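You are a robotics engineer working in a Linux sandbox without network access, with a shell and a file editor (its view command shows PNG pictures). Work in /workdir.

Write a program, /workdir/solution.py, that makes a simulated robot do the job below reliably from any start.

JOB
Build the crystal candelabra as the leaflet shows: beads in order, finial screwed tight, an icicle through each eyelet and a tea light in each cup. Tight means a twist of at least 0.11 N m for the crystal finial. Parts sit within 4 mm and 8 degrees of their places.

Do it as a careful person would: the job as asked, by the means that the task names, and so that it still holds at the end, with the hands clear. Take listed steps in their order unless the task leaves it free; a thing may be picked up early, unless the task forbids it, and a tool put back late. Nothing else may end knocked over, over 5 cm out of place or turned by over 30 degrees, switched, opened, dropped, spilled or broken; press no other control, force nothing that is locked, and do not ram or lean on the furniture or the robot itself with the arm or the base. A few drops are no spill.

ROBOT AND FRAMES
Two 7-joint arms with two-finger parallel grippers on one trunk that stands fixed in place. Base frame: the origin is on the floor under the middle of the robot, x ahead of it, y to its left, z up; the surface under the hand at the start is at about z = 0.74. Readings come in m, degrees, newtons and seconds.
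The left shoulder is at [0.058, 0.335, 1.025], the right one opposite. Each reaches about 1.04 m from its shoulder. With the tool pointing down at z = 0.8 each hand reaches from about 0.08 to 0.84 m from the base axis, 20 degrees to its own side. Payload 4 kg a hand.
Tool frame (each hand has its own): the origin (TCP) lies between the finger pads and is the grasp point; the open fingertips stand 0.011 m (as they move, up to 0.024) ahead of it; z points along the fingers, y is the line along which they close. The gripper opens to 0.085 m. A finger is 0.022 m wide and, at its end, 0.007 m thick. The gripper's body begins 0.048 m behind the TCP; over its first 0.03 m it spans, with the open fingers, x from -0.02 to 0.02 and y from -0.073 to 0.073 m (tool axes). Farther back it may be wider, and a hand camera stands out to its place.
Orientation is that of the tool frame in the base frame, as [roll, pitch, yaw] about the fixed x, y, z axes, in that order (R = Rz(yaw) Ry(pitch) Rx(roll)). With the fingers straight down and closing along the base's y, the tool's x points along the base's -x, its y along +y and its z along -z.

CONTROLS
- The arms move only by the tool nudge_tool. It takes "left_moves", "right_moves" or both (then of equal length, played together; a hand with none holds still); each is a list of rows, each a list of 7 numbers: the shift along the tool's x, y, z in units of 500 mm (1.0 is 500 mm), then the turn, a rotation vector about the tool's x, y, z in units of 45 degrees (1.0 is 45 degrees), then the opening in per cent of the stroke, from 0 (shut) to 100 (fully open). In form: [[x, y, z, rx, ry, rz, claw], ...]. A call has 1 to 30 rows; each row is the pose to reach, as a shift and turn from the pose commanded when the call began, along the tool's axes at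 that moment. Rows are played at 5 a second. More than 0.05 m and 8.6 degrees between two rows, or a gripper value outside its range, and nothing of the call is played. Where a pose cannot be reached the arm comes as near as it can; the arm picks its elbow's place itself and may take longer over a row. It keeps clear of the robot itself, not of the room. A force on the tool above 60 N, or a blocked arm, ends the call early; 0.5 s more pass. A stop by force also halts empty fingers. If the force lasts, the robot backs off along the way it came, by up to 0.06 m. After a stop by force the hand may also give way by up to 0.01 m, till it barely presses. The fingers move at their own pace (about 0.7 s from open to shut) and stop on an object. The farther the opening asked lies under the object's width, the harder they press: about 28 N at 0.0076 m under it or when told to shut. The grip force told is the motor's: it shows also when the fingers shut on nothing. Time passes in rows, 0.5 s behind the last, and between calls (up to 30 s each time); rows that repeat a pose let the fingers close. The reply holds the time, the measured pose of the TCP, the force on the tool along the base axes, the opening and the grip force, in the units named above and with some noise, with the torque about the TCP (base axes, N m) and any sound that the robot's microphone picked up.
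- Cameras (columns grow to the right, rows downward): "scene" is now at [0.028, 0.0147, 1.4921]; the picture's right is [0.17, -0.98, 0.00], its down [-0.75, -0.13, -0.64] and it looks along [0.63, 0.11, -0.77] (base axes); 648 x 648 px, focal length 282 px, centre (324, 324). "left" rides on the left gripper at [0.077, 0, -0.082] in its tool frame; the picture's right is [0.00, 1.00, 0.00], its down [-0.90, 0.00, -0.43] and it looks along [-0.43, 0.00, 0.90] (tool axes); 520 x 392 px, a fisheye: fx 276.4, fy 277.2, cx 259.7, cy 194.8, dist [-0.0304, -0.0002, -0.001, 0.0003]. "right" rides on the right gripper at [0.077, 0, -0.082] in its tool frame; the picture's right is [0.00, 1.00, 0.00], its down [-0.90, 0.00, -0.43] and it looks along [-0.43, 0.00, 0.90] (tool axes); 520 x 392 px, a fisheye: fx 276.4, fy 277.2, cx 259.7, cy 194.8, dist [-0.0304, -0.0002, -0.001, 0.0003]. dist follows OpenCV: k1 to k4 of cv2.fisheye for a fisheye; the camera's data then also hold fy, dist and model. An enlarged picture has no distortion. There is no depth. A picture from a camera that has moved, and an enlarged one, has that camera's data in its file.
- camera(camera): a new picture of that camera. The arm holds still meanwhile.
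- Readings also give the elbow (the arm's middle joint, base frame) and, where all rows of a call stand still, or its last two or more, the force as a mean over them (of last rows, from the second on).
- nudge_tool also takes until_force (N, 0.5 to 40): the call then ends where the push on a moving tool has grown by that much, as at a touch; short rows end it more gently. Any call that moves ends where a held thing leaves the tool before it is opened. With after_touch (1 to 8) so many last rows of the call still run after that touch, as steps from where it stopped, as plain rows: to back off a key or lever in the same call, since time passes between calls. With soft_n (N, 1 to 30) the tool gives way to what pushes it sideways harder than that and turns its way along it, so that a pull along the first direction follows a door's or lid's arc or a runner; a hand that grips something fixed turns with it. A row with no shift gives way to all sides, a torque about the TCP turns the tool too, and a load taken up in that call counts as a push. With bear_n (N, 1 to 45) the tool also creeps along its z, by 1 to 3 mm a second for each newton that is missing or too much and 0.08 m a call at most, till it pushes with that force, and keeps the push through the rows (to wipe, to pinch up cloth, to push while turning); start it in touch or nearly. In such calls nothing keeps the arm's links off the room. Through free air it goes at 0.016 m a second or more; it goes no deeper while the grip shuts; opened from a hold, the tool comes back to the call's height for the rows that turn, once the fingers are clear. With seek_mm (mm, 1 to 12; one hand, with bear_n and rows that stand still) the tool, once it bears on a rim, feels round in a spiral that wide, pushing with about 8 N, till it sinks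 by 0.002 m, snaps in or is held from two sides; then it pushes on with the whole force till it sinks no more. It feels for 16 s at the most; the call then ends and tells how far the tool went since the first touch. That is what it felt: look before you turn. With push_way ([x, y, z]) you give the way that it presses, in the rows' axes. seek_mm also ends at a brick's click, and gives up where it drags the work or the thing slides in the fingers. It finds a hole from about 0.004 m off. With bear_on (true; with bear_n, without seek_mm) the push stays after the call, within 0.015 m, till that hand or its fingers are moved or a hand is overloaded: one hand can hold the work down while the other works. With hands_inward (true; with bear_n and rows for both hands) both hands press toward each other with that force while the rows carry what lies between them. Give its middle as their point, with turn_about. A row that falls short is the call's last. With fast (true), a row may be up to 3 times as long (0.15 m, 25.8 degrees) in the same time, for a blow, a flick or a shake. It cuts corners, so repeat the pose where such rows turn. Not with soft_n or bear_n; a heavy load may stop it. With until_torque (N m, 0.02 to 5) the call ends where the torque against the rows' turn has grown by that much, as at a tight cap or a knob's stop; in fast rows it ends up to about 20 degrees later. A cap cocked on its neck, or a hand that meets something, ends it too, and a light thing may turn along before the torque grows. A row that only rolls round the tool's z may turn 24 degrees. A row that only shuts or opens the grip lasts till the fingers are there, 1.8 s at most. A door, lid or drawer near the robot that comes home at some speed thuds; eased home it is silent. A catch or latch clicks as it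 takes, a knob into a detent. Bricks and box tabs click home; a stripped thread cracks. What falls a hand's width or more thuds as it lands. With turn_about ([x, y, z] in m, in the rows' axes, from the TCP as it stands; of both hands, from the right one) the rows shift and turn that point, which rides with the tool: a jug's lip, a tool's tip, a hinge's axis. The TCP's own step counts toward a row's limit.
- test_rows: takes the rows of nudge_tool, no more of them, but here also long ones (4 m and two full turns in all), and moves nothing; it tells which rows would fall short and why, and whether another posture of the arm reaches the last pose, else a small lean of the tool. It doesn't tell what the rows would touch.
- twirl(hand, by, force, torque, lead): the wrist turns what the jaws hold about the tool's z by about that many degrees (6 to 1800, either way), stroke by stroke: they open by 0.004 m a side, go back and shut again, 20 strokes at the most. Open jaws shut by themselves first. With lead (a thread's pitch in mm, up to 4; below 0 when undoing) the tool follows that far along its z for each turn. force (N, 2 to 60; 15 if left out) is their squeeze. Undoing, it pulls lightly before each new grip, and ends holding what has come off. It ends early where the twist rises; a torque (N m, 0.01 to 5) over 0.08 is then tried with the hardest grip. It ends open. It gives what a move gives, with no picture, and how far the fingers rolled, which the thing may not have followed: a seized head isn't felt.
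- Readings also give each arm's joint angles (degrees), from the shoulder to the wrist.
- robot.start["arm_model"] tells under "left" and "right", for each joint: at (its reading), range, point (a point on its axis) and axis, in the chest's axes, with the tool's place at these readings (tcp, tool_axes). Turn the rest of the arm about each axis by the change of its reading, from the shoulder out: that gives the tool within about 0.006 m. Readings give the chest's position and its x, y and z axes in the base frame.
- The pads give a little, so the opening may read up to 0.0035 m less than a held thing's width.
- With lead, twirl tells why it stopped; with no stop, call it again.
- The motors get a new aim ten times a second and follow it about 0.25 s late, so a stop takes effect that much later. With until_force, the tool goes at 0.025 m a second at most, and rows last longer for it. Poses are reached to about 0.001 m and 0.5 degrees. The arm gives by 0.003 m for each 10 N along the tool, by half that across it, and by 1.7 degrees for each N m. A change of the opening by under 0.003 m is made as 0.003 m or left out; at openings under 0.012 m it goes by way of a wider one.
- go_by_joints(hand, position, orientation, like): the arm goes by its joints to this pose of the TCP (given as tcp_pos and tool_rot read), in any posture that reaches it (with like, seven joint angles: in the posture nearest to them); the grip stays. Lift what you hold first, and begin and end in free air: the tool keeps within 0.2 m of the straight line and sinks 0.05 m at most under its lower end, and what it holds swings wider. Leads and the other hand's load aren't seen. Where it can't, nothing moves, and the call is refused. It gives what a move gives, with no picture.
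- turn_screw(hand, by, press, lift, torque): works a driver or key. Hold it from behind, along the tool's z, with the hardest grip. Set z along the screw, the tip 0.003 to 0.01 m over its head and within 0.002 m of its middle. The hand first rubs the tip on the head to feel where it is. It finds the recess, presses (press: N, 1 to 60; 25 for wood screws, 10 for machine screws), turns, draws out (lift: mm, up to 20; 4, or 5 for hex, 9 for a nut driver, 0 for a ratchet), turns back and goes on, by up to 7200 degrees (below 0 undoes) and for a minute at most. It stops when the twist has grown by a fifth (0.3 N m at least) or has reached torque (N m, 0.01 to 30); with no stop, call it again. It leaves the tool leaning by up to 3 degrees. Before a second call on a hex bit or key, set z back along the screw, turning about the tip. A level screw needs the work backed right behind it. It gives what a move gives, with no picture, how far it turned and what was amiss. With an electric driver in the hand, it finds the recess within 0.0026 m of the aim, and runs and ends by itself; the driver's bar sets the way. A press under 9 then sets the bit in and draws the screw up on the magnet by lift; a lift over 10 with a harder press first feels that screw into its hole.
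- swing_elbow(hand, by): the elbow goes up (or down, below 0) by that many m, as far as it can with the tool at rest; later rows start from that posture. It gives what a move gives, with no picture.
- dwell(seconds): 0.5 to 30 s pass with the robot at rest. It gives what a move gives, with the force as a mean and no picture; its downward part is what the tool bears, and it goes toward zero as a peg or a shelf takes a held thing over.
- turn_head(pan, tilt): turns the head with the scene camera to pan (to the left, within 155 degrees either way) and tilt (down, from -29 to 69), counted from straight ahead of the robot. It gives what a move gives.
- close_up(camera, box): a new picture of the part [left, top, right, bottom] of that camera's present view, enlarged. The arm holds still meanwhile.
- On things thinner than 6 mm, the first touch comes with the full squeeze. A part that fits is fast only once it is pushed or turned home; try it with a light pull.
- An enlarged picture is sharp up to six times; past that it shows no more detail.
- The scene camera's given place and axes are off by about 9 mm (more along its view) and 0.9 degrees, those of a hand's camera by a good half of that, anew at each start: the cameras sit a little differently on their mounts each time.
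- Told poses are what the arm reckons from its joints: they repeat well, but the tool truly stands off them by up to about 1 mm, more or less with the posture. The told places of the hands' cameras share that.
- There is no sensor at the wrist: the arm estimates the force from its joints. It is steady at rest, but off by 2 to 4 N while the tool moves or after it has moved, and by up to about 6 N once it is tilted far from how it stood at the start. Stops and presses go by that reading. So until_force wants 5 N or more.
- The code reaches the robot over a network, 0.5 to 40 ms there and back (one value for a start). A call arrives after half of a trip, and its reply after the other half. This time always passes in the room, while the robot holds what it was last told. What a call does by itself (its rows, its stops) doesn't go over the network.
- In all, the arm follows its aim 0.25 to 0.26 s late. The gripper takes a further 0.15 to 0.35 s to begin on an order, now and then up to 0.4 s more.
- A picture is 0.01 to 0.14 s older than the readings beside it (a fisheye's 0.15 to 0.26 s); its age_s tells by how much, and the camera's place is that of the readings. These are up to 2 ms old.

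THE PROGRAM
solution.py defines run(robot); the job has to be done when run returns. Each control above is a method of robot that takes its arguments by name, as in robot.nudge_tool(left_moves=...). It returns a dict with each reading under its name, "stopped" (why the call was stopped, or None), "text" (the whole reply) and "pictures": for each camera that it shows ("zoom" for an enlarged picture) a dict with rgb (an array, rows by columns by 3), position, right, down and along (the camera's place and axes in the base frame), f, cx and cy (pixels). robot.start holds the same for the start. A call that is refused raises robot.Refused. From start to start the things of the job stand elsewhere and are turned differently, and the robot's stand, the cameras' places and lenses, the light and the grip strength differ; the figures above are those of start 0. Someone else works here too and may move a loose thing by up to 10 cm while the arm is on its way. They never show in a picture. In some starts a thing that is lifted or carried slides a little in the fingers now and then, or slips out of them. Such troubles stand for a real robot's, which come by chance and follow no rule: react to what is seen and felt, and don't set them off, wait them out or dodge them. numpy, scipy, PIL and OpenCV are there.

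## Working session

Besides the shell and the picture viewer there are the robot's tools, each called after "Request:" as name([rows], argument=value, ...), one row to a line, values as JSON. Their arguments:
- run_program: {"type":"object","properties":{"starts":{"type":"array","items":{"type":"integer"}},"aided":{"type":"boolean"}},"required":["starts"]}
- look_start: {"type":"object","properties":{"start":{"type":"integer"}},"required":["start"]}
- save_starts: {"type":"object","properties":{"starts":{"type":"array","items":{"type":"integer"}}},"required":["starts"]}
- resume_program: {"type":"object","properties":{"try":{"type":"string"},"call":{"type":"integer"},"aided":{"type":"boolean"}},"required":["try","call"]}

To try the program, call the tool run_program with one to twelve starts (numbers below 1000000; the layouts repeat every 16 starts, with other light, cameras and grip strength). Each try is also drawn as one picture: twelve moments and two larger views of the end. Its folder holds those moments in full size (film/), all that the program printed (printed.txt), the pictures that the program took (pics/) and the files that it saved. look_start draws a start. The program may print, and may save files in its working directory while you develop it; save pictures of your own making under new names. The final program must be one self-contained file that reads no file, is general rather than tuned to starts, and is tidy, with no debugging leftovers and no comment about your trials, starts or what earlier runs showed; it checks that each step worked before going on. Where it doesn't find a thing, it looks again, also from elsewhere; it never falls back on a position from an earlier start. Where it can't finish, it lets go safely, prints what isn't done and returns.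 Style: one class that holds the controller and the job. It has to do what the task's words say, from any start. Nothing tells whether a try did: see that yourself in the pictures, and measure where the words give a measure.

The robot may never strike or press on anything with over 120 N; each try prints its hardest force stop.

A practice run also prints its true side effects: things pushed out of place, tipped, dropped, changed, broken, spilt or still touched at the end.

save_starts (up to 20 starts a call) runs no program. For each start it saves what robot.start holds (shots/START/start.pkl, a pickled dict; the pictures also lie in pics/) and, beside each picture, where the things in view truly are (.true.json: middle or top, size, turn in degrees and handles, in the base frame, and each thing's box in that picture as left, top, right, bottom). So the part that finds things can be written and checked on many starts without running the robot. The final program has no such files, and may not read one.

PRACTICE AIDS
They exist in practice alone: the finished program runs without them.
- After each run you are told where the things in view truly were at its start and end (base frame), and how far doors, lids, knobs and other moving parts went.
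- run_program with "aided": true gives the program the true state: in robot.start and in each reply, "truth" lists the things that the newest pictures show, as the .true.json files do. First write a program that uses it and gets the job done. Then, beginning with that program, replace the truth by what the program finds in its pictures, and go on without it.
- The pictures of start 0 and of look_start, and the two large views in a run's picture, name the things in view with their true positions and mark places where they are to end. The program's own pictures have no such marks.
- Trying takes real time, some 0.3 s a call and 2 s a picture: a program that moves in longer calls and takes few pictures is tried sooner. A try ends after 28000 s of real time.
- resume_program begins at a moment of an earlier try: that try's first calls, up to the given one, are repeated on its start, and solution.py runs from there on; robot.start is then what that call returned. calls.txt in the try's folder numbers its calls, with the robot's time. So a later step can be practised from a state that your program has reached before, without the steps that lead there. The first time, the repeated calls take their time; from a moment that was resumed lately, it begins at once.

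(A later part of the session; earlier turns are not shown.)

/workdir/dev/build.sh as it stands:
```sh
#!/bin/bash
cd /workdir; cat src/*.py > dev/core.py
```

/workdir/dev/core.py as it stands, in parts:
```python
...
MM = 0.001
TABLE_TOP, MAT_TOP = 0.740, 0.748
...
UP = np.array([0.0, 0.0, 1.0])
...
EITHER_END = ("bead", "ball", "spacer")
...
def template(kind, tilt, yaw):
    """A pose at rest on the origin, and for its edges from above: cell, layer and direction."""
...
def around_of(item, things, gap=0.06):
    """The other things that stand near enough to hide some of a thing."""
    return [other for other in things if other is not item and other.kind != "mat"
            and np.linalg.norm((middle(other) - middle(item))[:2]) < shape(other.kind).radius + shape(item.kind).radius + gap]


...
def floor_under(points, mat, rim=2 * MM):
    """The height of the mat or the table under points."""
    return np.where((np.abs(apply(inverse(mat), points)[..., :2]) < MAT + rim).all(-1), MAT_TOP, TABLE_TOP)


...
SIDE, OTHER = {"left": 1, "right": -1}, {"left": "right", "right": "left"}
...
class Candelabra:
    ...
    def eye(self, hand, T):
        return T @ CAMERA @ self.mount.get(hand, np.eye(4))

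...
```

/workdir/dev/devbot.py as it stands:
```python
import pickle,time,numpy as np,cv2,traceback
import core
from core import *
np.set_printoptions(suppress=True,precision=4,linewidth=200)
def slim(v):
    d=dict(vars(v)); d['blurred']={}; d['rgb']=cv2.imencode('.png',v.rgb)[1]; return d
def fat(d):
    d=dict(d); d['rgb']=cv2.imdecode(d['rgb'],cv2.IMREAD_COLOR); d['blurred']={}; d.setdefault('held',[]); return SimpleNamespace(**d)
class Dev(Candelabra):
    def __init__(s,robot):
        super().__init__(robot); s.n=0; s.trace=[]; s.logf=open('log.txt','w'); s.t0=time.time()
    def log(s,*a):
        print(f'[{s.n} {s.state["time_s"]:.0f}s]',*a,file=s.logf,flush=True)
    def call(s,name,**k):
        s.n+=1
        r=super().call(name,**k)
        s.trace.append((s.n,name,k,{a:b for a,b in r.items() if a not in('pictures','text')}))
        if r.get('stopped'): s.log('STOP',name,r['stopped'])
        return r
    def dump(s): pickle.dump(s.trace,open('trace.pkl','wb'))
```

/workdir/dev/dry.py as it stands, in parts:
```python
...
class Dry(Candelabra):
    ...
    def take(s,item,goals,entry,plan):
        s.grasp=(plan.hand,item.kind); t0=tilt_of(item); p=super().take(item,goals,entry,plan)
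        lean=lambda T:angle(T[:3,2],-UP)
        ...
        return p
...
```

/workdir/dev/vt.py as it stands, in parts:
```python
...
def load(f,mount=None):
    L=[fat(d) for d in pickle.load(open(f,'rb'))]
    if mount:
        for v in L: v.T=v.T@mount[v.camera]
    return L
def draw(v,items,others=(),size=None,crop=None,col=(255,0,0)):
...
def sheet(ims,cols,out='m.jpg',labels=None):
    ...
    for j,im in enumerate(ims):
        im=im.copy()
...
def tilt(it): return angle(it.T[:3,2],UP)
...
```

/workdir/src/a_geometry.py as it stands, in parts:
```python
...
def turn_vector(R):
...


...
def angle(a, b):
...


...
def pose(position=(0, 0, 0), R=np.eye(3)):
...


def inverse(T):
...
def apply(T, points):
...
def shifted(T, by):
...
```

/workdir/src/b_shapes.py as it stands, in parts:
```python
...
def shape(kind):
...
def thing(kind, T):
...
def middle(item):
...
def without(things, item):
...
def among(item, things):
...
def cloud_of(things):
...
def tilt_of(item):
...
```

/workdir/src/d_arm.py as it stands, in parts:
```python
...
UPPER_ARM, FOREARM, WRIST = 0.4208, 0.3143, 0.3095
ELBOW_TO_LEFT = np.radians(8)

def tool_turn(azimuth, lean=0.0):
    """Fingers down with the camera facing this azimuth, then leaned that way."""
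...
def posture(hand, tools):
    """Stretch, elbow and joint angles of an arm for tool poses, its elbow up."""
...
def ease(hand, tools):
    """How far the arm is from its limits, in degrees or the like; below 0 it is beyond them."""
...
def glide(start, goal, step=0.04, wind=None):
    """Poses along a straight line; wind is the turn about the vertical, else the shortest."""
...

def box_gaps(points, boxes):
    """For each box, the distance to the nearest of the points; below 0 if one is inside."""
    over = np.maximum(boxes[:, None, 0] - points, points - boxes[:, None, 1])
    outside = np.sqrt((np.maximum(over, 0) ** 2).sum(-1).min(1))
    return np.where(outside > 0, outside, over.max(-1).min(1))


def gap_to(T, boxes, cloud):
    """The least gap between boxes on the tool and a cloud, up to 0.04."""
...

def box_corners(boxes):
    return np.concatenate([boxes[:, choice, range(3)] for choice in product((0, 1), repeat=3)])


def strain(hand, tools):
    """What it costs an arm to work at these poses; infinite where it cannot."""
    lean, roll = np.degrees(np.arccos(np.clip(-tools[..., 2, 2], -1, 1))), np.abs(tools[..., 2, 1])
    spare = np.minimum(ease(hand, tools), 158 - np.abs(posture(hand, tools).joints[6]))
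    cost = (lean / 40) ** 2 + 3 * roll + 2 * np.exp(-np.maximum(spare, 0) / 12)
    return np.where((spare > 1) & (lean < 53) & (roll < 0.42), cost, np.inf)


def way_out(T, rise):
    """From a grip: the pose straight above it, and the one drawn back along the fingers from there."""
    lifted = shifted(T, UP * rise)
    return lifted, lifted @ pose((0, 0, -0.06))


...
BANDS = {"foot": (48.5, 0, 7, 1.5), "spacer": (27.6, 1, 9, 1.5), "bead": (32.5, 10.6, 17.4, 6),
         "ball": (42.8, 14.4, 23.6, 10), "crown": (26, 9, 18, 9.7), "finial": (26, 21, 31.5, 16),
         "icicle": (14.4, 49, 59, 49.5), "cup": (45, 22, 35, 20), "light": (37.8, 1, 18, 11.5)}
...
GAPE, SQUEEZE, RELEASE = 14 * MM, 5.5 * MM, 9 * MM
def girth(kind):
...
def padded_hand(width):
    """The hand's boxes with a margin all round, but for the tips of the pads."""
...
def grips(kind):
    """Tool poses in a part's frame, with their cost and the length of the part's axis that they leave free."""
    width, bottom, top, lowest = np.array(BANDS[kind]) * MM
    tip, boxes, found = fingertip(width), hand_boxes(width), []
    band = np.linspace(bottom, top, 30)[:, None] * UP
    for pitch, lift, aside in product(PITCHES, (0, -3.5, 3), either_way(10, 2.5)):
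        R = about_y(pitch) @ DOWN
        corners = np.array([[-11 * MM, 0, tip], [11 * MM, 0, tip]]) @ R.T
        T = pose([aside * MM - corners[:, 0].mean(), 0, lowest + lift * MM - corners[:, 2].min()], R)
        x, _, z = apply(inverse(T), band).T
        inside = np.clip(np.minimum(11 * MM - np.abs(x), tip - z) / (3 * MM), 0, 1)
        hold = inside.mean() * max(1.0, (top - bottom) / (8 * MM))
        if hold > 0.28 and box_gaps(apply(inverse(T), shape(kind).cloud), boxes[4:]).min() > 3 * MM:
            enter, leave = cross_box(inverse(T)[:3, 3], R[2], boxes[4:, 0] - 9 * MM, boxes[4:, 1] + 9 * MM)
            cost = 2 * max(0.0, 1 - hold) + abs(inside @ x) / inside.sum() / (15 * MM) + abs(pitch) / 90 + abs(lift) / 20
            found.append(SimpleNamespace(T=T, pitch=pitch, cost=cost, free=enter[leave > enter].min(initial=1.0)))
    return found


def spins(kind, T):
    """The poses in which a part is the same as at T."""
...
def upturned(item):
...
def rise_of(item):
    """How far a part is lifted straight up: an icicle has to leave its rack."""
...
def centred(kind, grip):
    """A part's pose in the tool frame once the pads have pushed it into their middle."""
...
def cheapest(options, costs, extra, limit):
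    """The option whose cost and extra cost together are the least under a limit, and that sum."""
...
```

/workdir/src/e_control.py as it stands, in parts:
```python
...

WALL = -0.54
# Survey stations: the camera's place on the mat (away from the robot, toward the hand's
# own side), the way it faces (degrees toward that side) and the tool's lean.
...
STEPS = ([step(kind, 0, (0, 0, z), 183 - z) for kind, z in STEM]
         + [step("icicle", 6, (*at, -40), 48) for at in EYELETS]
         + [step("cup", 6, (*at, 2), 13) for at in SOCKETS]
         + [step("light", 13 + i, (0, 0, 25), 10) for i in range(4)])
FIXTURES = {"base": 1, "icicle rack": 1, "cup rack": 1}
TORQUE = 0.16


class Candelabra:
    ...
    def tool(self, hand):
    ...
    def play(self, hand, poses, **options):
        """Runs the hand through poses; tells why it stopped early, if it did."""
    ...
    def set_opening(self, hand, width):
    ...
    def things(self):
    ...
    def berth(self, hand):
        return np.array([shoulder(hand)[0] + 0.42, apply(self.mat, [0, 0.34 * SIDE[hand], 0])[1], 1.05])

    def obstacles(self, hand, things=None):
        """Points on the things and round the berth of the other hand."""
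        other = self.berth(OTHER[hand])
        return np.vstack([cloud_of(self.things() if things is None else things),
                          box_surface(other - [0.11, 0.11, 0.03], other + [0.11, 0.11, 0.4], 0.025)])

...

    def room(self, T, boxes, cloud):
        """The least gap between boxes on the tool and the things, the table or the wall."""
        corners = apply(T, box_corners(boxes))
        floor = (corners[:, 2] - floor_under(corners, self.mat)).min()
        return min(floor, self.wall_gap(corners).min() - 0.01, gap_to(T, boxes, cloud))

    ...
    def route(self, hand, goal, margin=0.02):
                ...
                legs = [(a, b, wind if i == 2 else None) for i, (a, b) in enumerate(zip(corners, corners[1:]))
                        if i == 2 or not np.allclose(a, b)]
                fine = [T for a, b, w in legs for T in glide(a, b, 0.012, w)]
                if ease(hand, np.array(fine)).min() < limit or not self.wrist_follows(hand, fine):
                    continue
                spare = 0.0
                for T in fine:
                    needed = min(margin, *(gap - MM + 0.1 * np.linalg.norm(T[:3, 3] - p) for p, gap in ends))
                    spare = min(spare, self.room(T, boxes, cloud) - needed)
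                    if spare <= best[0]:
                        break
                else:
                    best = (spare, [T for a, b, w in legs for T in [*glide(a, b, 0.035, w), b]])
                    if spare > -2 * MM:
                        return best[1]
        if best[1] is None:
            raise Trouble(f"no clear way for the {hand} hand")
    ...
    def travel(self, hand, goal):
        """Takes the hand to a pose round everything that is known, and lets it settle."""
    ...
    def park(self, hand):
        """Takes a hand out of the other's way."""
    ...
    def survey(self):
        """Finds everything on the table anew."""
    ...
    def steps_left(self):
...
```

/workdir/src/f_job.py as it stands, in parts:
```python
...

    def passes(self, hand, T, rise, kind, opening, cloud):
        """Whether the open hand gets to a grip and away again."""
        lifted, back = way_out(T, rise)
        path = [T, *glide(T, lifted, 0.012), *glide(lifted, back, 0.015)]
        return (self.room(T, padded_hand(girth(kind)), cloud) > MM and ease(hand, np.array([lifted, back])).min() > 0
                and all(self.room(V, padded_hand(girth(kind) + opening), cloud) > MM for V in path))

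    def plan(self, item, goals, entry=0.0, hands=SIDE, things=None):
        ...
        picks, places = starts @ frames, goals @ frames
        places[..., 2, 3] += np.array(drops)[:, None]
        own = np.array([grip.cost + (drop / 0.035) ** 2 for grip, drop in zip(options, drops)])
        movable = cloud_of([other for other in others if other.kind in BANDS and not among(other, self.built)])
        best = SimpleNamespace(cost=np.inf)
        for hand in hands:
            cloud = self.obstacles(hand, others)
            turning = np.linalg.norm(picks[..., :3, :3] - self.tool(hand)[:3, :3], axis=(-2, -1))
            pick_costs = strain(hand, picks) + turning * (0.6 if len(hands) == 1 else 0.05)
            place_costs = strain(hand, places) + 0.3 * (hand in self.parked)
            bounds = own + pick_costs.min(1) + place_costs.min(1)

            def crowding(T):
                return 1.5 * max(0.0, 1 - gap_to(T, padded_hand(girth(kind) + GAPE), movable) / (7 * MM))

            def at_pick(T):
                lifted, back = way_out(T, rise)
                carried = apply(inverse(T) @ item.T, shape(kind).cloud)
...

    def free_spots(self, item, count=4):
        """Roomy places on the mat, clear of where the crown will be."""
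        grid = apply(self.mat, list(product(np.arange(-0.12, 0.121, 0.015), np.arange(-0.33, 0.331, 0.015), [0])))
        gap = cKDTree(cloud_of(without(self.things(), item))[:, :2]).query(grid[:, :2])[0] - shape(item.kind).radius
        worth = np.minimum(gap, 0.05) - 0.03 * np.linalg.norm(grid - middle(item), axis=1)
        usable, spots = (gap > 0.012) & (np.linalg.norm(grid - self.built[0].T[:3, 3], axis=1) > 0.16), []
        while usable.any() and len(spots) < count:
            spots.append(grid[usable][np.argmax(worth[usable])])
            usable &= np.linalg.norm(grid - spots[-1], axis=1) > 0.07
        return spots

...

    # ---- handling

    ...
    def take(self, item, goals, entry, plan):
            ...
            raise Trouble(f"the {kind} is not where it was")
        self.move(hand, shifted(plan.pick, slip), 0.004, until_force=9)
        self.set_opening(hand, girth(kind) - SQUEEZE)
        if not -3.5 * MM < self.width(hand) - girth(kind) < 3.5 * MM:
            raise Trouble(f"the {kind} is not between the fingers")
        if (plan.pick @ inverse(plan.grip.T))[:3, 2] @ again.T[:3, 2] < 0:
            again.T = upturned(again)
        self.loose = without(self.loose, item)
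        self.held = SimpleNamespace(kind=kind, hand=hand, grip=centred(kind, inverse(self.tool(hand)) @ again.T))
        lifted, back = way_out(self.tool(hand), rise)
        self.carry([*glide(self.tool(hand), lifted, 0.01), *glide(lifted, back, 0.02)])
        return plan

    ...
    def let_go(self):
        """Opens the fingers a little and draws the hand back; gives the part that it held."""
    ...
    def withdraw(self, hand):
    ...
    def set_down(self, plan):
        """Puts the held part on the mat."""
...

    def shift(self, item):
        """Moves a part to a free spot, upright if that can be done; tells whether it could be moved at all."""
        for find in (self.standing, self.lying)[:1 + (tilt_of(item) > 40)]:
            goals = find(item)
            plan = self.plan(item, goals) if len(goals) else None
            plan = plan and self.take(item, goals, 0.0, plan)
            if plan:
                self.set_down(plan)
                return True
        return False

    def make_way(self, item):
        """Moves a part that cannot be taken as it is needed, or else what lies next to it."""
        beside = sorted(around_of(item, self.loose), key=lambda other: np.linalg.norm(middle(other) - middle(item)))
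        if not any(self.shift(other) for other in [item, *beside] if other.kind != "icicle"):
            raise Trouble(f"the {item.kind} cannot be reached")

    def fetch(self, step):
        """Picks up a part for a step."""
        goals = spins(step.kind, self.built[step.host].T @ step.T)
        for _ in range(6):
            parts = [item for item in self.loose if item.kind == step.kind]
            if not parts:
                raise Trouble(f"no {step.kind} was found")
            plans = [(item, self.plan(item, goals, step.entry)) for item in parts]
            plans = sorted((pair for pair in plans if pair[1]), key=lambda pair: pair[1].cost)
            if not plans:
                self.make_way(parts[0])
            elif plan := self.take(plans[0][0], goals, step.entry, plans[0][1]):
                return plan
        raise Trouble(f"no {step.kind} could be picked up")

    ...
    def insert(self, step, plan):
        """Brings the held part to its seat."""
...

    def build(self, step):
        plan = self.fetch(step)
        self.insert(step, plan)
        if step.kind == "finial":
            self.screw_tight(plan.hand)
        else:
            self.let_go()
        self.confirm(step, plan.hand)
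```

```bash
cd /workdir && python - <<'E'
p='src/e_control.py'; s=open(p).read()
s=s.replace("apply(self.mat, [0, 0.34 * SIDE[hand], 0])[1], 1.05])","apply(self.mat, [0, BERTHS[hand], 0])[1], 1.05])")
s=s.replace("WALL = -0.54\n",'WALL, BERTHS = -0.54, {"left": 0.44, "right": -0.34}\n')
open(p,'w').write(s)
p='src/f_job.py'; s=open(p).read()
s=s.replace('''    def passes(self''','''    def effort(self, hand, tools):
        """The strain of tool poses, infinite under the berth of the other hand."""
        tcp = SIDE[hand] * (tools[..., 1, 3] - self.berth(OTHER[hand])[1])
        wrist = tcp - SIDE[hand] * 0.4 * tools[..., 1, 2]
        return np.where((tcp > 0.23) & (wrist > 0.18), strain(hand, tools), np.inf)

    def passes(self''')
s=s.replace("pick_costs = strain(hand, picks)","pick_costs = self.effort(hand, picks)").replace("place_costs = strain(hand, places)","place_costs = self.effort(hand, places)")
a=s.index('    def free_spots'); b=s.index('    # ---- handling')
s=s[:a]+'''    def finished(self):
        """The parts of the candelabra as far as it is built, and as the rest is to be."""
        parts = list(self.built)
        for step in self.steps_left():
            parts.append(thing(step.kind, parts[step.host].T @ step.T))
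        return parts

    def final_plan(self, item, others):
        """A plan that takes a part to its place, among others and what will be built by then."""
        index, step = next(pair for pair in enumerate(STEPS, 1) if pair[0] >= len(self.built) and pair[1].kind == item.kind)
        parts = self.finished()
        return self.plan(item, spins(item.kind, parts[index].T), step.entry, things=parts[:index] + others)

    def free_spots(self, item):
        """Roomy places on the mat from which a standing part can be taken to its place, the best first."""
        others = without(self.scenery + self.loose, item)
        grid = apply(self.mat, list(product(np.arange(-0.135, 0.136, 0.015), np.arange(-0.345, 0.346, 0.015), [0])))
        gap = cKDTree(cloud_of(others + self.built)[:, :2]).query(grid[:, :2])[0] - shape(item.kind).radius
        worth = np.minimum(gap, 0.05) - 0.03 * np.linalg.norm(grid - middle(item), axis=1)
        usable = gap > 0.012
        while usable.any():
            spot = grid[usable][np.argmax(worth[usable])]
            usable &= np.linalg.norm(grid - spot, axis=1) > 0.06
            plan = self.final_plan(thing(item.kind, pose(spot)), others)
            if plan is not None and plan.cost < AWKWARD:
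                yield spot

    def standing(self, item):
        """Goals that stand a part up on the mat."""
        return [T for spot in islice(self.free_spots(item), 4) for T in spins(item.kind, pose(spot))]

    def lying(self, item):
        """Goals that lay a part down on the mat as it lies now, turned so that it can be stood up."""
        others, goals = without(self.things(), item), []
        for spot, yaw in product(islice(self.free_spots(item), 3), range(0, 360, 45)):
            laid = thing(item.kind, shifted(template(item.kind, round(tilt_of(item)), yaw)[0], spot))
            plan = self.plan(laid, spins(item.kind, pose(spot)), things=others)
            if plan is not None and plan.cost < AWKWARD:
                goals += list(spins(item.kind, laid.T)[::12])
            if len(goals) > 6:
                break
        return goals

'''+s[b:]
s=s.replace('''            goals = find(item)
            plan''','''            goals = np.array(find(item))
            plan''')
s=s.replace('''        for _ in range(6):
            parts = [''','''        for attempt in range(6):
            parts = [''')
s=s.replace('''            if not plans:
                self.make_way(parts[0])
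            elif plan := self.take(plans[0][0], goals, step.entry, plans[0][1]):
                return plan''','''            if not plans:
                self.make_way(parts[0])
            elif attempt or plans[0][1].cost < AWKWARD or not self.shift(plans[0][0]):
                if plan := self.take(plans[0][0], goals, step.entry, plans[0][1]):
                    return plan''')
s=s.replace('''        for find in (self.standing, self.lying)[:1 + (tilt_of(item) > 40)]:''','''        for find in (self.standing, self.lying)[:1 + (tilt_of(item) > 40)] if item.kind != "icicle" else ():''')
s=s.replace(''' for other in [item, *beside] if other.kind != "icicle"):''',''' for other in [item, *beside]):''')
s=s.replace('''    def build(self, step):
''','''    def clear_round_base(self):
        """Moves away the parts that could not be taken from under the crown."""
        for item in list(self.loose):
            near = np.linalg.norm(middle(item) - self.built[0].T[:3, 3]) < 0.17
            if near and item.kind != "crown" and self.final_plan(item, self.scenery) is None:
                self.shift(item)

    def build(self, step):
        if step.kind == "crown":
            self.clear_round_base()
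''')
open(p,'w').write(s)
p='src/e_control.py'; s=open(p).read()
s=s.replace("TORQUE = 0.16\n","TORQUE = 0.16\nAWKWARD = 7\n")
open(p,'w').write(s)
E
bash dev/build.sh;(timeout 570 python dev/dry.py 0 8 1 6 > o1.txt 2>&1 &  timeout 570 python dev/dry.py 11 10 4 > o2.txt 2>&1; wait); cat o1.txt o2.txt
```

```text
0 cpu 255 robot 724s calls 362 looks 168 foot@18:l-45(31,45) 5.0 | bead:r24(24,24)d10 1.8 | spacer:r0d52 3.3 | ball:r12(12,12)d31 1.4 | spacer:r0d4 2.1 | >finial@88:l90(15,2) 3.3 | crown:l0 0.4 | bead:r-12(12,12) 0.8 | >finial@88:l45(43,45) 4.1 | finial:l0 0.3 | icicle:l0 0.2 | icicle:l0 0.3 | icicle:l0 0.6 | icicle:l0 0.7 | cup:l12(12,12) 0.8 | cup:r12(12,12) 0.9 | cup:r0 0.2 | cup:r-12(12,12) 0.8 | light:r12(12,12) 2.3 | light:l0 1.4 | light:r-12(12,12) 1.8 | light@15:r0(15,0) 2.1
8 cpu 92 robot 285s calls 127 looks 56 foot:r-45(45,45) 5.2 | bead:r24(24,24)d10 1.8 | spacer@18:l36(18,36) 2.7 | ball:r12(12,12)d31 1.4 | spacer:r0d4 1.4 | crown:l0 0.5 | bead@87:r45(44,45) 5.7 | TROUBLE the finial cannot be reached
11 cpu 349 robot 720s calls 364 looks 168 foot:l-45(45,45) 5.1 | bead:l24(24,24)d10 2.0 | spacer@21:l-36(15,36) 2.8 | ball:r0d32 1.2 | spacer:r0d4 1.1 | crown:l0 0.7 | bead:r0 0.6 | >finial@89:r45(44,45) 4.3 | finial:r0 0.3 | icicle:r0 0.4 | icicle:r0 0.5 | icicle:r0 0.3 | icicle:l0 0.4 | cup:r-12(12,12) 0.8 | cup@50:r-45(5,45) 2.3 | cup@44:r36(13,36) 3.0 | >cup@66:r60(15,6) 2.5 | cup@66:r36(30,36) 2.3 | light:r0 1.0 | light:r0 1.0 | light:r-12(12,12) 1.8 | light@18:l-36(18,36) 3.5
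10 cpu 91 robot 271s calls 125 looks 56 foot:r-45(45,45) 5.2 | bead:r24(24,24)d10 1.8 | spacer:l0d52 2.8 | ball:r12(12,12)d31 1.6 | spacer:l0d4 1.0 | crown:l0 0.6 | bead:r12(12,12) 1.0 | TROUBLE the finial cannot be reached
```

```bash
cd /workdir && python - <<'E'
p='src/d_arm.py'; s=open(p).read()
a=s.index('def box_gaps'); b=s.index('def box_corners')
s=s[:a]+'''def gap_to(T, boxes, cloud, enough=0.04):
    """The least gap between boxes on the tool and a cloud, up to enough; below 0 if a point is inside."""
    local, gap = cv2.transform(cloud[None], inverse(T)[:3]), enough
    local = local[:, cv2.inRange(local, boxes[:, 0].min(0) - gap, boxes[:, 1].max(0) + gap)[0] > 0]
    for low, high in boxes if local.size else ():
        near = cv2.inRange(local, low - gap, high + gap)[0] > 0
        if near.any():
            over = np.maximum(low - local[0, near], local[0, near] - high)
            gap = min(gap, (np.linalg.norm(np.maximum(over, 0), axis=1) + np.minimum(over.max(1), 0)).min())
    return gap


'''+s[b:]
s=s.replace("box_gaps(apply(inverse(T), shape(kind).cloud), boxes[4:]).min() > 3 * MM","gap_to(T, boxes[4:], shape(kind).cloud) > 3 * MM")
s=s.replace("SimpleNamespace(T=T, pitch=pitch, cost=cost, free=enter[leave > enter].min(initial=1.0))","SimpleNamespace(T=T, pitch=pitch, lift=lift, cost=cost,\n                                         free=enter[leave > enter].min(initial=1.0))")
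a=s.index('def strain'); b=s.index('def way_out')
s=s[:a]+'''def strain(hand, tools, usable):
    """What it costs an arm to work at the usable ones of these poses; infinite where it cannot."""
    lean, roll = np.degrees(np.arccos(np.clip(-tools[..., 2, 2], -1, 1))), np.abs(tools[..., 2, 1])
    usable, cost = usable & (lean < 53) & (roll < 0.42), (lean / 40) ** 2 + 3 * roll
    spare = np.minimum(ease(hand, tools[usable]), 158 - np.abs(posture(hand, tools[usable]).joints[6]))
    cost[usable] += np.where(spare > 1, 2 * np.exp(-np.abs(spare) / 12), np.inf)
    return np.where(usable, cost, np.inf)


'''+s[b:]
s=s.replace('''    return np.concatenate([boxes[:, choice, range(3)] for choice in product((0, 1), repeat=3)])''','''    return np.where(CORNERS, boxes[:, None, 1], boxes[:, None, 0]).reshape(-1, 3)''')
s=s.replace("ELBOW_TO_LEFT = ","CORNERS = np.array(list(product((False, True), repeat=3)))\nELBOW_TO_LEFT = ")
open(p,'w').write(s)
p='src/e_control.py'; s=open(p).read()
s=s.replace("other + [0.11, 0.11, 0.4], 0.025)])","other + [0.11, 0.11, 0.4], 0.025)], dtype=np.float32)")
s=s.replace("def room(self, T, boxes, cloud):","def room(self, T, boxes, cloud, enough=0.04):").replace("gap_to(T, boxes, cloud))","gap_to(T, boxes, cloud, enough))")
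s=s.replace("spare = min(spare, self.room(T, boxes, cloud) - needed)","spare = min(spare, self.room(T, boxes, cloud, margin) - needed)")
open(p,'w').write(s)
p='src/f_job.py'; s=open(p).read()
a=s.index('    def effort'); b=s.index('    def finished')
s=s[:a]+'''    def effort(self, hand, tools, kind, floor):
        """The strain of tool poses, infinite under a floor or under the berth of the other hand."""
        lowest = (tools[..., 2, :3] @ box_corners(padded_hand(girth(kind))).T).min(-1) + tools[..., 2, 3]
        aside = SIDE[hand] * (tools[..., 1, 3] - self.berth(OTHER[hand])[1])
        wrist = aside - SIDE[hand] * 0.4 * tools[..., 1, 2]
        return strain(hand, tools, (lowest > floor + MM) & (aside > 0.23) & (wrist > 0.18))

    def clear(self, path, width, cloud):
        return all(self.room(T, padded_hand(width), cloud, 2 * MM) > MM for T in path)

    def passes(self, hand, T, rise, width, opening, cloud):
        """Whether the open hand gets to a grip and away again."""
        lifted, back = way_out(T, rise)
        return (self.clear([T], width, cloud) and self.clear([T, back], width + opening, cloud)
                and self.clear(glide(T, lifted, 0.012) + glide(lifted, back, 0.015), width + opening, cloud)
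                and ease(hand, np.array([lifted, back])).min() > 0)

    def plan(self, item, goals, entry=0.0, hands=SIDE, things=None):
        """The cheapest hand, grip and tool poses that take a part to one of the goals, or None."""
        kind, width, rise = item.kind, girth(item.kind), rise_of(item)
        others = without(self.things() if things is None else things, item)
        options = [grip for grip in grips(kind)
                   if kind != "finial" or not entry or grip.pitch == 0 and abs(grip.T[0, 3]) < MM]
        starts = np.concatenate([spins(kind, T) for T in [item.T, upturned(item)][:1 + (kind in EITHER_END)]])
        frames, drops = np.array([grip.T for grip in options])[:, None], [max(0, entry - grip.free) for grip in options]
        picks, places = starts @ frames, goals @ frames
        places[..., 2, 3] += np.array(drops)[:, None]
        own = np.array([grip.cost + (drop / 0.035) ** 2 for grip, drop in zip(options, drops)])
        movable = cloud_of([other for other in others if other.kind in BANDS and not among(other, self.built)])
        floor = floor_under(cloud_of([item])[1:], self.mat).min()
        best = SimpleNamespace(cost=np.inf)
        for hand in hands:
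            cloud = self.obstacles(hand, others)
            turning = np.linalg.norm(picks[..., :3, :3] - self.tool(hand)[:3, :3], axis=(-2, -1))
            pick_costs = self.effort(hand, picks, kind, floor) + turning * (0.6 if len(hands) == 1 else 0.05)
            place_costs = self.effort(hand, places, kind, MAT_TOP) + 0.3 * (hand in self.parked)
            bounds, tried = own + pick_costs.min(1) + place_costs.min(1), Counter()

            def crowding(T):
                return 1.5 * (1 - gap_to(T, padded_hand(width + GAPE), movable, 7 * MM) / (7 * MM))

            def at_pick(T):
                if not self.passes(hand, T, rise, width, GAPE, cloud):
                    return np.inf
                part = shape(kind).cloud
                box, carried = np.array([[part.min(0), part.max(0)]]), way_out(T, rise)[1] @ inverse(T) @ item.T
                return crowding(T) if gap_to(carried, box, cloud, 3 * MM) > 2 * MM else np.inf

            def at_place(T):
                above = shifted(T, UP * max(0.02, entry - drops[i] + 0.012))
                fits = (self.passes(hand, T, 0.02, width, RELEASE, cloud) and ease(hand, above) > 0
                        and self.clear(glide(T, above, 0.015), width, cloud))
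                return crowding(T) if fits else np.inf

            for i in np.argsort(bounds):
                if bounds[i] >= best.cost - 0.1:
                    break
                tried[options[i].pitch, options[i].lift] += 1
                if tried[options[i].pitch, options[i].lift] > 2:
                    continue
                pick, cost = cheapest(picks[i], own[i] + pick_costs[i], at_pick, best.cost - place_costs[i].min())
                if pick is not None:
                    twist = np.abs(posture(hand, places[i]).joints[6] - posture(hand, pick).joints[6]) / 400
                    place, cost = cheapest(places[i], cost + place_costs[i] + twist, at_place, best.cost)
                    if place is not None:
                        best = SimpleNamespace(cost=cost, hand=hand, grip=options[i], pick=pick, place=place, drop=drops[i])
        return best if best.cost < np.inf else None

'''+s[b:]
open(p,'w').write(s)
E
bash dev/build.sh; cat > dev/dbg.py <<'E'
from dry import *
import cProfile,pstats
for n in map(int,sys.argv[1:]):
    c=Dry(n); c.park('right'); c.park('left')
    for st in STEPS[:7]:
        it=[x for x in c.loose if x.kind==st.kind][0]; c.loose=without(c.loose,it); c.built.append(thing(st.kind,c.built[0].T@st.T))
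    f=[x for x in c.loose if x.kind=='finial'][0]; M=inverse(c.mat)
    print(n,'finial',apply(M,middle(f)),M[:3,:3]@f.T[:3,2],'base',apply(M,c.built[0].T[:3,3]),[(o.kind,apply(M,middle(o))) for o in around_of(f,c.things(),.03)])
    t=time.time(); S=list(c.free_spots(f)); print([apply(M,p)[:2] for p in S],time.time()-t)
    for fn in (c.standing,c.lying):
        t=time.time(); g=np.array(fn(f)); p=c.plan(f,g) if len(g) else None; print(len(g),p and (p.cost,p.hand,p.grip.pitch),time.time()-t)
E
python dev/dbg.py 8 10
```

```text
8 finial [-0.1558 -0.3329  0.0135] [ 0.0835 -0.9958  0.0368] base [ 0.0049  0.0038 -0.0004] [('cup rack', array([-0.0746, -0.2251,  0.01  ]))]
[array([0.   , 0.225]), array([0.075, 0.225]), array([0.015, 0.285]), array([0.135, 0.24 ]), array([0.09 , 0.285]), array([-0.03 ,  0.345]), array([0.045, 0.345]), array([0.135, 0.33 ]), array([-0.135,  0.075]), array([-0.09,  0.18]), array([-0.09,  0.12]), array([-0.09,  0.33]), array([0.12, 0.18]), array([-0.135,  0.225])] 2.527017116546631
96 None 1.5298998355865479
8 None 1.9381864070892334
10 finial [-0.0178 -0.3765  0.0136] [ 0.7784 -0.6272  0.0269] base [-0.0046 -0.0007 -0.0002] [('cup rack', array([-0.0984, -0.2251,  0.01  ]))]
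[array([ 0.12, -0.09]), array([-0.09,  0.21]), array([-0.015,  0.225]), array([0.06 , 0.225]), array([0.12 , 0.225]), array([-0.06,  0.27]), array([0.   , 0.285]), array([0.075, 0.285]), array([0.135, 0.285]), array([-0.045,  0.33 ]), array([0.015, 0.345]), array([0.075, 0.345]), array([-0.12,  0.27]), array([-0.105,  0.345]), array([ 0.135, -0.03 ]), array([0.135, 0.03 ]), array([-0.135,  0.15 ])] 0.5419325828552246
96 None 0.2928922176361084
8 None 0.8427395820617676
```

```bash
cd /workdir && python - <<'E'
p='src/f_job.py'; s=open(p).read()
a=s.index('    def free_spots'); b=s.index('    # ---- handling')
s=s[:a]+'''    def free_spots(self, item):
        """Roomy places on the mat that the hand on a part's side can reach, the best first."""
        grid = apply(self.mat, list(product(np.arange(-0.135, 0.136, 0.015), np.arange(-0.345, 0.346, 0.015), [0])))
        hand = "left" if apply(inverse(self.mat), middle(item))[1] > 0.05 else "right"
        reach = np.array([[pose(spot + UP * 0.1, tool_turn(azimuth)) for azimuth in (0, 180)] for spot in grid])
        gap = cKDTree(cloud_of(without(self.things(), item))[:, :2]).query(grid[:, :2])[0] - shape(item.kind).radius
        worth = np.minimum(gap, 0.05) - 0.03 * np.linalg.norm(grid - middle(item), axis=1)
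        usable = (gap > 0.008) & (self.effort(hand, reach, item.kind, MAT_TOP).min(1) < 1.5)
        while usable.any():
            spot = grid[usable][np.argmax(worth[usable])]
            usable &= np.linalg.norm(grid - spot, axis=1) > 0.05
            yield spot

    def standing(self, item):
        """Goals that stand a part up on the mat where it can be taken to its place."""
        others = without(self.scenery + self.loose, item)
        plans = ((spot, self.final_plan(thing(item.kind, pose(spot)), others)) for spot in self.free_spots(item))
        spots = (spot for spot, plan in plans if plan is not None and plan.cost < AWKWARD)
        return np.array([T for spot in islice(spots, 4) for T in spins(item.kind, pose(spot))])

    def lying(self, item, upright):
        """Goals that lay a part down on the mat as it lies now, turned so that it can be taken to upright goals."""
        others, goals = without(self.things(), item), []
        for spot, yaw in product(islice(self.free_spots(item), 4), range(0, 360, 45)):
            laid = thing(item.kind, shifted(template(item.kind, round(tilt_of(item)), yaw)[0], spot))
            plan = self.plan(laid, upright, things=others)
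            if plan is not None and plan.cost < AWKWARD:
                goals += list(spins(item.kind, laid.T)[::12])
            if len(goals) > 6:
                break
        return np.array(goals)

'''+s[b:]
a=s.index('    def shift(self'); b=s.index('    def make_way')
s=s[:a]+'''    def move_to(self, item, goals):
        plan = self.plan(item, goals) if len(goals) else None
        plan = plan and self.take(item, goals, 0.0, plan)
        if plan:
            self.set_down(plan)
        return bool(plan)

    def shift(self, item):
        """Moves a part to a free spot, upright if that can be done; tells whether it could be moved at all."""
        upright = self.standing(item) if item.kind != "icicle" else []
        return len(upright) and (self.move_to(item, upright)
                                 or tilt_of(item) > 40 and self.move_to(item, self.lying(item, upright)))

'''+s[b:]
s=s.replace("""        lowest = (tools[..., 2, :3] @ box_corners(padded_hand(girth(kind))).T).min(-1) + tools[..., 2, 3]
""","""        lowest = (tools[..., 2, :3] @ box_corners(padded_hand(girth(kind))[:2]).T).min(-1) + tools[..., 2, 3]
""")
open(p,'w').write(s)
E
bash dev/build.sh;(timeout 570 python dev/dry.py 0 8 1 6 > o1.txt 2>&1 &  timeout 570 python dev/dry.py 11 10 4 > o2.txt 2>&1; wait); cat o1.txt o2.txt
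```

```text
0 cpu 44 robot 750s calls 378 looks 172 foot@18:l-45(31,45) 5.0 | bead:r24(24,24)d10 1.8 | spacer:r0d52 3.3 | ball:r12(12,12)d31 1.4 | >spacer:l12(12,12) 3.4 | spacer:r0d4 1.2 | >finial@88:r90(2,2) 2.5 | crown:l0 0.4 | bead:r12(12,12) 0.9 | >finial@88:r45(43,45) 3.3 | finial:l0 0.7 | icicle:l0 0.2 | icicle:l0 0.2 | icicle:l0 0.5 | icicle:l0 0.7 | cup:l12(12,12) 0.8 | cup:r12(12,12) 1.0 | cup:r0 0.2 | cup:r-12(12,12) 0.8 | light:r12(12,12) 2.3 | light:l0 1.4 | light:r-12(12,12) 1.8 | light@15:r0(15,0) 2.1
8 cpu 42 robot 800s calls 388 looks 172 foot:r-45(45,45) 5.2 | bead:r24(24,24)d10 1.8 | spacer@18:l36(18,36) 2.7 | ball:r12(12,12)d31 1.4 | spacer:r0d4 1.4 | crown:l0 0.5 | >bead@87:r-90(3,3) 1.6 | bead@87:r-45(44,45) 6.2 | >finial@88:r75(13,13) 1.9 | >finial@88:r-45(43,45) 3.6 | finial:l0 0.6 | icicle:l0 0.2 | icicle:l0 0.1 | icicle:l0 0.3 | icicle:l0 0.5 | cup:l-12(12,12) 0.6 | cup:r0 0.2 | cup:r0 0.5 | cup:r-24(24,24) 1.2 | light:l0 1.4 | light:l0 1.5 | light@15:r0(15,0) 1.2 | light:l-12(12,12) 2.2
1 cpu 32 robot 732s calls 365 looks 168 foot:r-45(45,45) 5.1 | bead:r24(24,24)d10 1.7 | spacer:r-36(36,36) 3.5 | ball:r0d32 1.2 | spacer:r0d4 1.4 | crown:l12(11,12) 1.1 | bead:r0 0.3 | >finial@89:r90(1,1) 1.3 | >finial@89:r-36(53,36) 3.4 | finial:r0 0.3 | icicle:r12(12,12) 1.3 | icicle:l0 0.2 | icicle:l12(12,12) 1.1 | icicle:l24(24,24) 2.3 | cup:r12(12,12) 0.9 | cup:l0 0.4 | cup:r0 0.6 | cup@49:r-45(4,45) 3.1 | light:r12(12,12) 2.0 | light@17:l0(17,0) 1.6 | light@21:r0(21,0) 1.6 | light:r-12(12,12) 1.8
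6 cpu 29 robot 716s calls 362 looks 168 foot:r-45(45,45) 5.1 | bead:r24(24,24)d10 1.9 | spacer:r0d52 2.9 | ball:r0d32 1.1 | spacer:r-12(12,12)d1 1.9 | crown:l0 0.6 | bead:r0 0.7 | >finial@88:r75(13,13) 1.4 | >finial@88:r45(43,45) 4.1 | finial:r0 0.3 | icicle:r0 0.3 | icicle:l0 0.2 | icicle:l0 0.2 | icicle:l0 0.5 | cup:l0 0.3 | cup:r0 0.4 | cup:r0 0.4 | cup@66:r24(42,24) 2.2 | light:r0 1.2 | light@18:l0(18,0) 1.2 | light@25:r0(25,0) 1.5 | light@16:l-24(8,24) 3.1
11 cpu 36 robot 722s calls 364 looks 168 foot:l-45(45,45) 5.1 | bead:l24(24,24)d10 2.0 | spacer@21:l-36(15,36) 2.8 | ball:r0d32 1.2 | spacer:r0d4 1.1 | crown:l0 0.7 | bead:r0 0.6 | >finial@89:r45(44,45) 4.2 | finial:r0 0.3 | icicle:r0 0.4 | icicle:r0 0.5 | icicle:r0 0.3 | icicle:l0 0.4 | cup:r12(12,12) 0.9 | cup@50:r-45(5,45) 2.3 | cup@44:r36(13,36) 3.0 | >cup@66:r60(15,6) 2.5 | cup@66:r36(30,36) 2.3 | light:r0 1.0 | light:r0 1.0 | light:r-12(12,12) 1.9 | light@18:l-36(18,36) 3.5
10 cpu 23 robot 584s calls 285 looks 128 foot:r-45(45,45) 5.2 | bead:r24(24,24)d10 1.8 | spacer:l0d52 2.8 | ball:r12(12,12)d31 1.6 | spacer:l0d4 1.0 | crown:l0 0.6 | bead:r12(12,12) 1.0 | >finial@88:r90(2,2) 1.5 | >finial@88:r-45(45,45) 6.5 | finial:l0 1.1 | icicle:l0 0.2 | icicle:l0 0.3 | icicle:l0 0.7 | icicle:l0 0.3 | cup:l0 0.7 | cup:r24(24,24) 1.4 | cup:r0 0.6 | TROUBLE no cup was found
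4 cpu 36 robot 747s calls 377 looks 172 >foot:r24(24,24) 3.1 | foot:r-45(45,45) 4.8 | bead:r24(24,24)d10 1.8 | spacer:l0d52 2.9 | ball:r12(12,12)d31 1.7 | spacer:r0d4 1.4 | crown:l0 0.9 | bead:r0 0.4 | >finial@90:r75(15,15) 1.4 | >finial@90:r-45(45,45) 4.7 | finial:r0 0.8 | icicle:l0 0.2 | icicle:l0 0.5 | icicle:l0 0.7 | icicle:l0 0.4 | cup:l-12(12,12) 0.8 | cup:r12(12,12) 0.8 | cup:r0 0.2 | cup:r-12(12,12) 0.8 | light@22:l0(22,0) 1.6 | light:l-12(12,12) 2.2 | light@17:r0(17,0) 1.3 | light:r-12(12,12) 1.8
```

```bash
cd /workdir && python - <<'E'
p='src/f_job.py'; s=open(p).read()
s=s.replace('''        self.held = SimpleNamespace(kind=kind, hand=hand, grip=centred(kind, inverse(self.tool(hand)) @ again.T))
''','''        self.held = SimpleNamespace(kind=kind, hand=hand, grip=centred(kind, inverse(self.tool(hand)) @ again.T),
                                    source=self.tool(hand), rise=rise)
''')
s+='''
    def recover(self):
        """Puts back what is still held, frees the hands and looks at everything again."""
        held = self.held
        if held is not None and self.width(held.hand) > girth(held.kind) - 4 * MM:
            lifted, back = way_out(held.source, held.rise)
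            if self.tool(held.hand)[2, 3] > lifted[2, 3]:
                self.travel(held.hand, back)
            self.play(held.hand, glide(self.tool(held.hand), lifted, 0.01) + glide(lifted, held.source, 0.003), until_force=6)
            self.loose.append(self.let_go())
        self.held = None
        for hand in SIDE.keys() - self.parked:
            if self.tool(hand)[2, 3] < 1.0:
                self.set_opening(hand, max(self.opening[hand], self.width(hand) + RELEASE))
                self.withdraw(hand)
        self.survey()

    def run(self):
        sure, troubles = False, 0
        while self.steps_left() and troubles < 5:
            try:
                if not sure:
                    self.recover()
                sure = True
                self.build(self.steps_left()[0])
            except (Trouble, self.robot.Refused) as trouble:
                print("Looking again:", trouble)
                sure, troubles = False, troubles + 1
        for hand in SIDE:
            self.park(hand)
'''
open(p,'w').write(s)
E
cat > dev/full.py <<'E'
from vt import *
import inspect,io
_fit=core.fit
class Full(Dev):
    KEEP=('mat','scenery','built','loose','mount','parked','opening','held','surveys','lens')
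    def __init__(s,robot):
        super().__init__(robot); s.ims=[]; s.labels=[]; s.pics=[]; s.sheetno=0
        def fit2(item,views,others=(),*a,**k):
            r=_fit(item,views,others,*a,**k); who=inspect.stack(0)[1].function
            if who in('measure','take','check_grip','find_seat','confirm','inspect_part','seen_at'):
                R=s.tool(s.held.hand)[:3,:3] if who=='check_grip' else np.eye(3)
                d=R.T@(middle(r)-middle(item))*1e3; w=R.T@np.degrees(turn_vector(r.T[:3,:3]@item.T[:3,:3].T))
                s.log(f'  fit {who} {item.kind} {r.score:.2f} n{r.support/max(r.score,.01):.0f} d{d.round(1)} w{w.round(1)}')
                near=k.get('near'); crop=(near[0],near[1]) if near else (middle(r),shape(r.kind).radius*1.15+.006)
                for v in views:
                    s.ims.append(draw(v,[r],others,size=260,crop=crop)); s.labels.append(f'{s.n} {who} {r.score:.2f}'); v.blurred={}
                s.pics.append(dict(n=s.n,who=who,item=item.T.copy(),kind=item.kind,res=r.T.copy(),others=[(o.kind,o.T.copy()) for o in others],views=[slimj(v) for v in views],a=a,k=k))
            return r
        core.fit=fit2; core.print=s.say
    def say(s,*a): s.log('PRINT',*a)
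    def call(s,name,**k):
        r=super().call(name,**k)
        if r.get('heard'): s.log('HEARD',r['heard'])
        return r
    def flush(s,name):
        if s.ims: sheet(s.ims,6,f's{s.sheetno:02d}_{name}.jpg',s.labels); pickle.dump(s.pics,open(f's{s.sheetno:02d}.pkl','wb')); s.sheetno+=1
        s.ims=[]; s.labels=[]; s.pics=[]
    def make_out(s,views,spots):
        pickle.dump(dict(views=[slimj(v) for v in views],spots=spots,mat=s.mat,scenery=s.scenery,built=s.built,loose=s.loose),open(f'scan{s.surveys}.pkl','wb'))
        super().make_out(views,spots); s.log('world',' '.join(f'{i.kind}{np.round(middle(i)[:2],3).tolist()}'+(f'@{tilt(i):.0f}' if tilt(i)>1 else '') for i in s.loose+s.built[:1]))
    def take(s,item,goals,entry,plan):
        s.log('take',item.kind,middle(item).round(3),f'tilt {tilt(item):.0f}','seat' if entry else 'aside',plan.hand,plan.grip.pitch,f'{plan.cost:.1f}')
        p=super().take(item,goals,entry,plan); lean=lambda T:angle(T[:3,2],-UP)
        s.log(' took',p and f'pitch {p.grip.pitch} lift {p.grip.lift} lean {lean(p.pick):.0f},{lean(p.place):.0f} drop {p.drop*1e3:.0f} w {s.state[p.hand+"_grip_width"]} F {s.state[p.hand+"_gripper_force"]}'); return p
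    def lower(s,goal,start):
        r=super().lower(goal,start); h=s.held.hand; s.log(f' lower left {r*1e3:.1f} off',((s.tool(h)[:2,3]-goal[:2,3])*1e3).round(1),s.state[h+'_force']); return r
    def build(s,step):
        pickle.dump({k:getattr(s,k) for k in s.KEEP},open(f'ck{s.n}.pkl','wb')); s.log('STEP',len(s.built),step.kind,f'real {time.time()-s.t0:.0f} cpu {time.process_time():.0f}')
        try: super().build(step)
        finally: s.flush(step.kind)
def slimj(v):
    d=dict(vars(v)); d['blurred']={}; d['rgb']=cv2.imencode('.jpg',v.rgb,[1,97])[1]; return d
def go(robot,ck=None,cls=Full):
    c=cls(robot)
    try:
        if ck:
            vars(c).update(pickle.load(open(ck,'rb'))); rec=c.recover; c.recover=lambda:setattr(c,'recover',rec)
        c.run()
    except Exception: c.log(traceback.format_exc())
    finally: c.flush('end'); c.dump(); print('built',len(c.built)-1,'calls',c.n)
E
cat > solution.py <<'E'
import sys
sys.path.insert(0,'/workdir/dev')
from full import *
def run(robot): go(robot)
E
sed -i 's/troubles < 5/troubles < 2/' src/f_job.py; bash dev/build.sh
```

```text
(no output)
```

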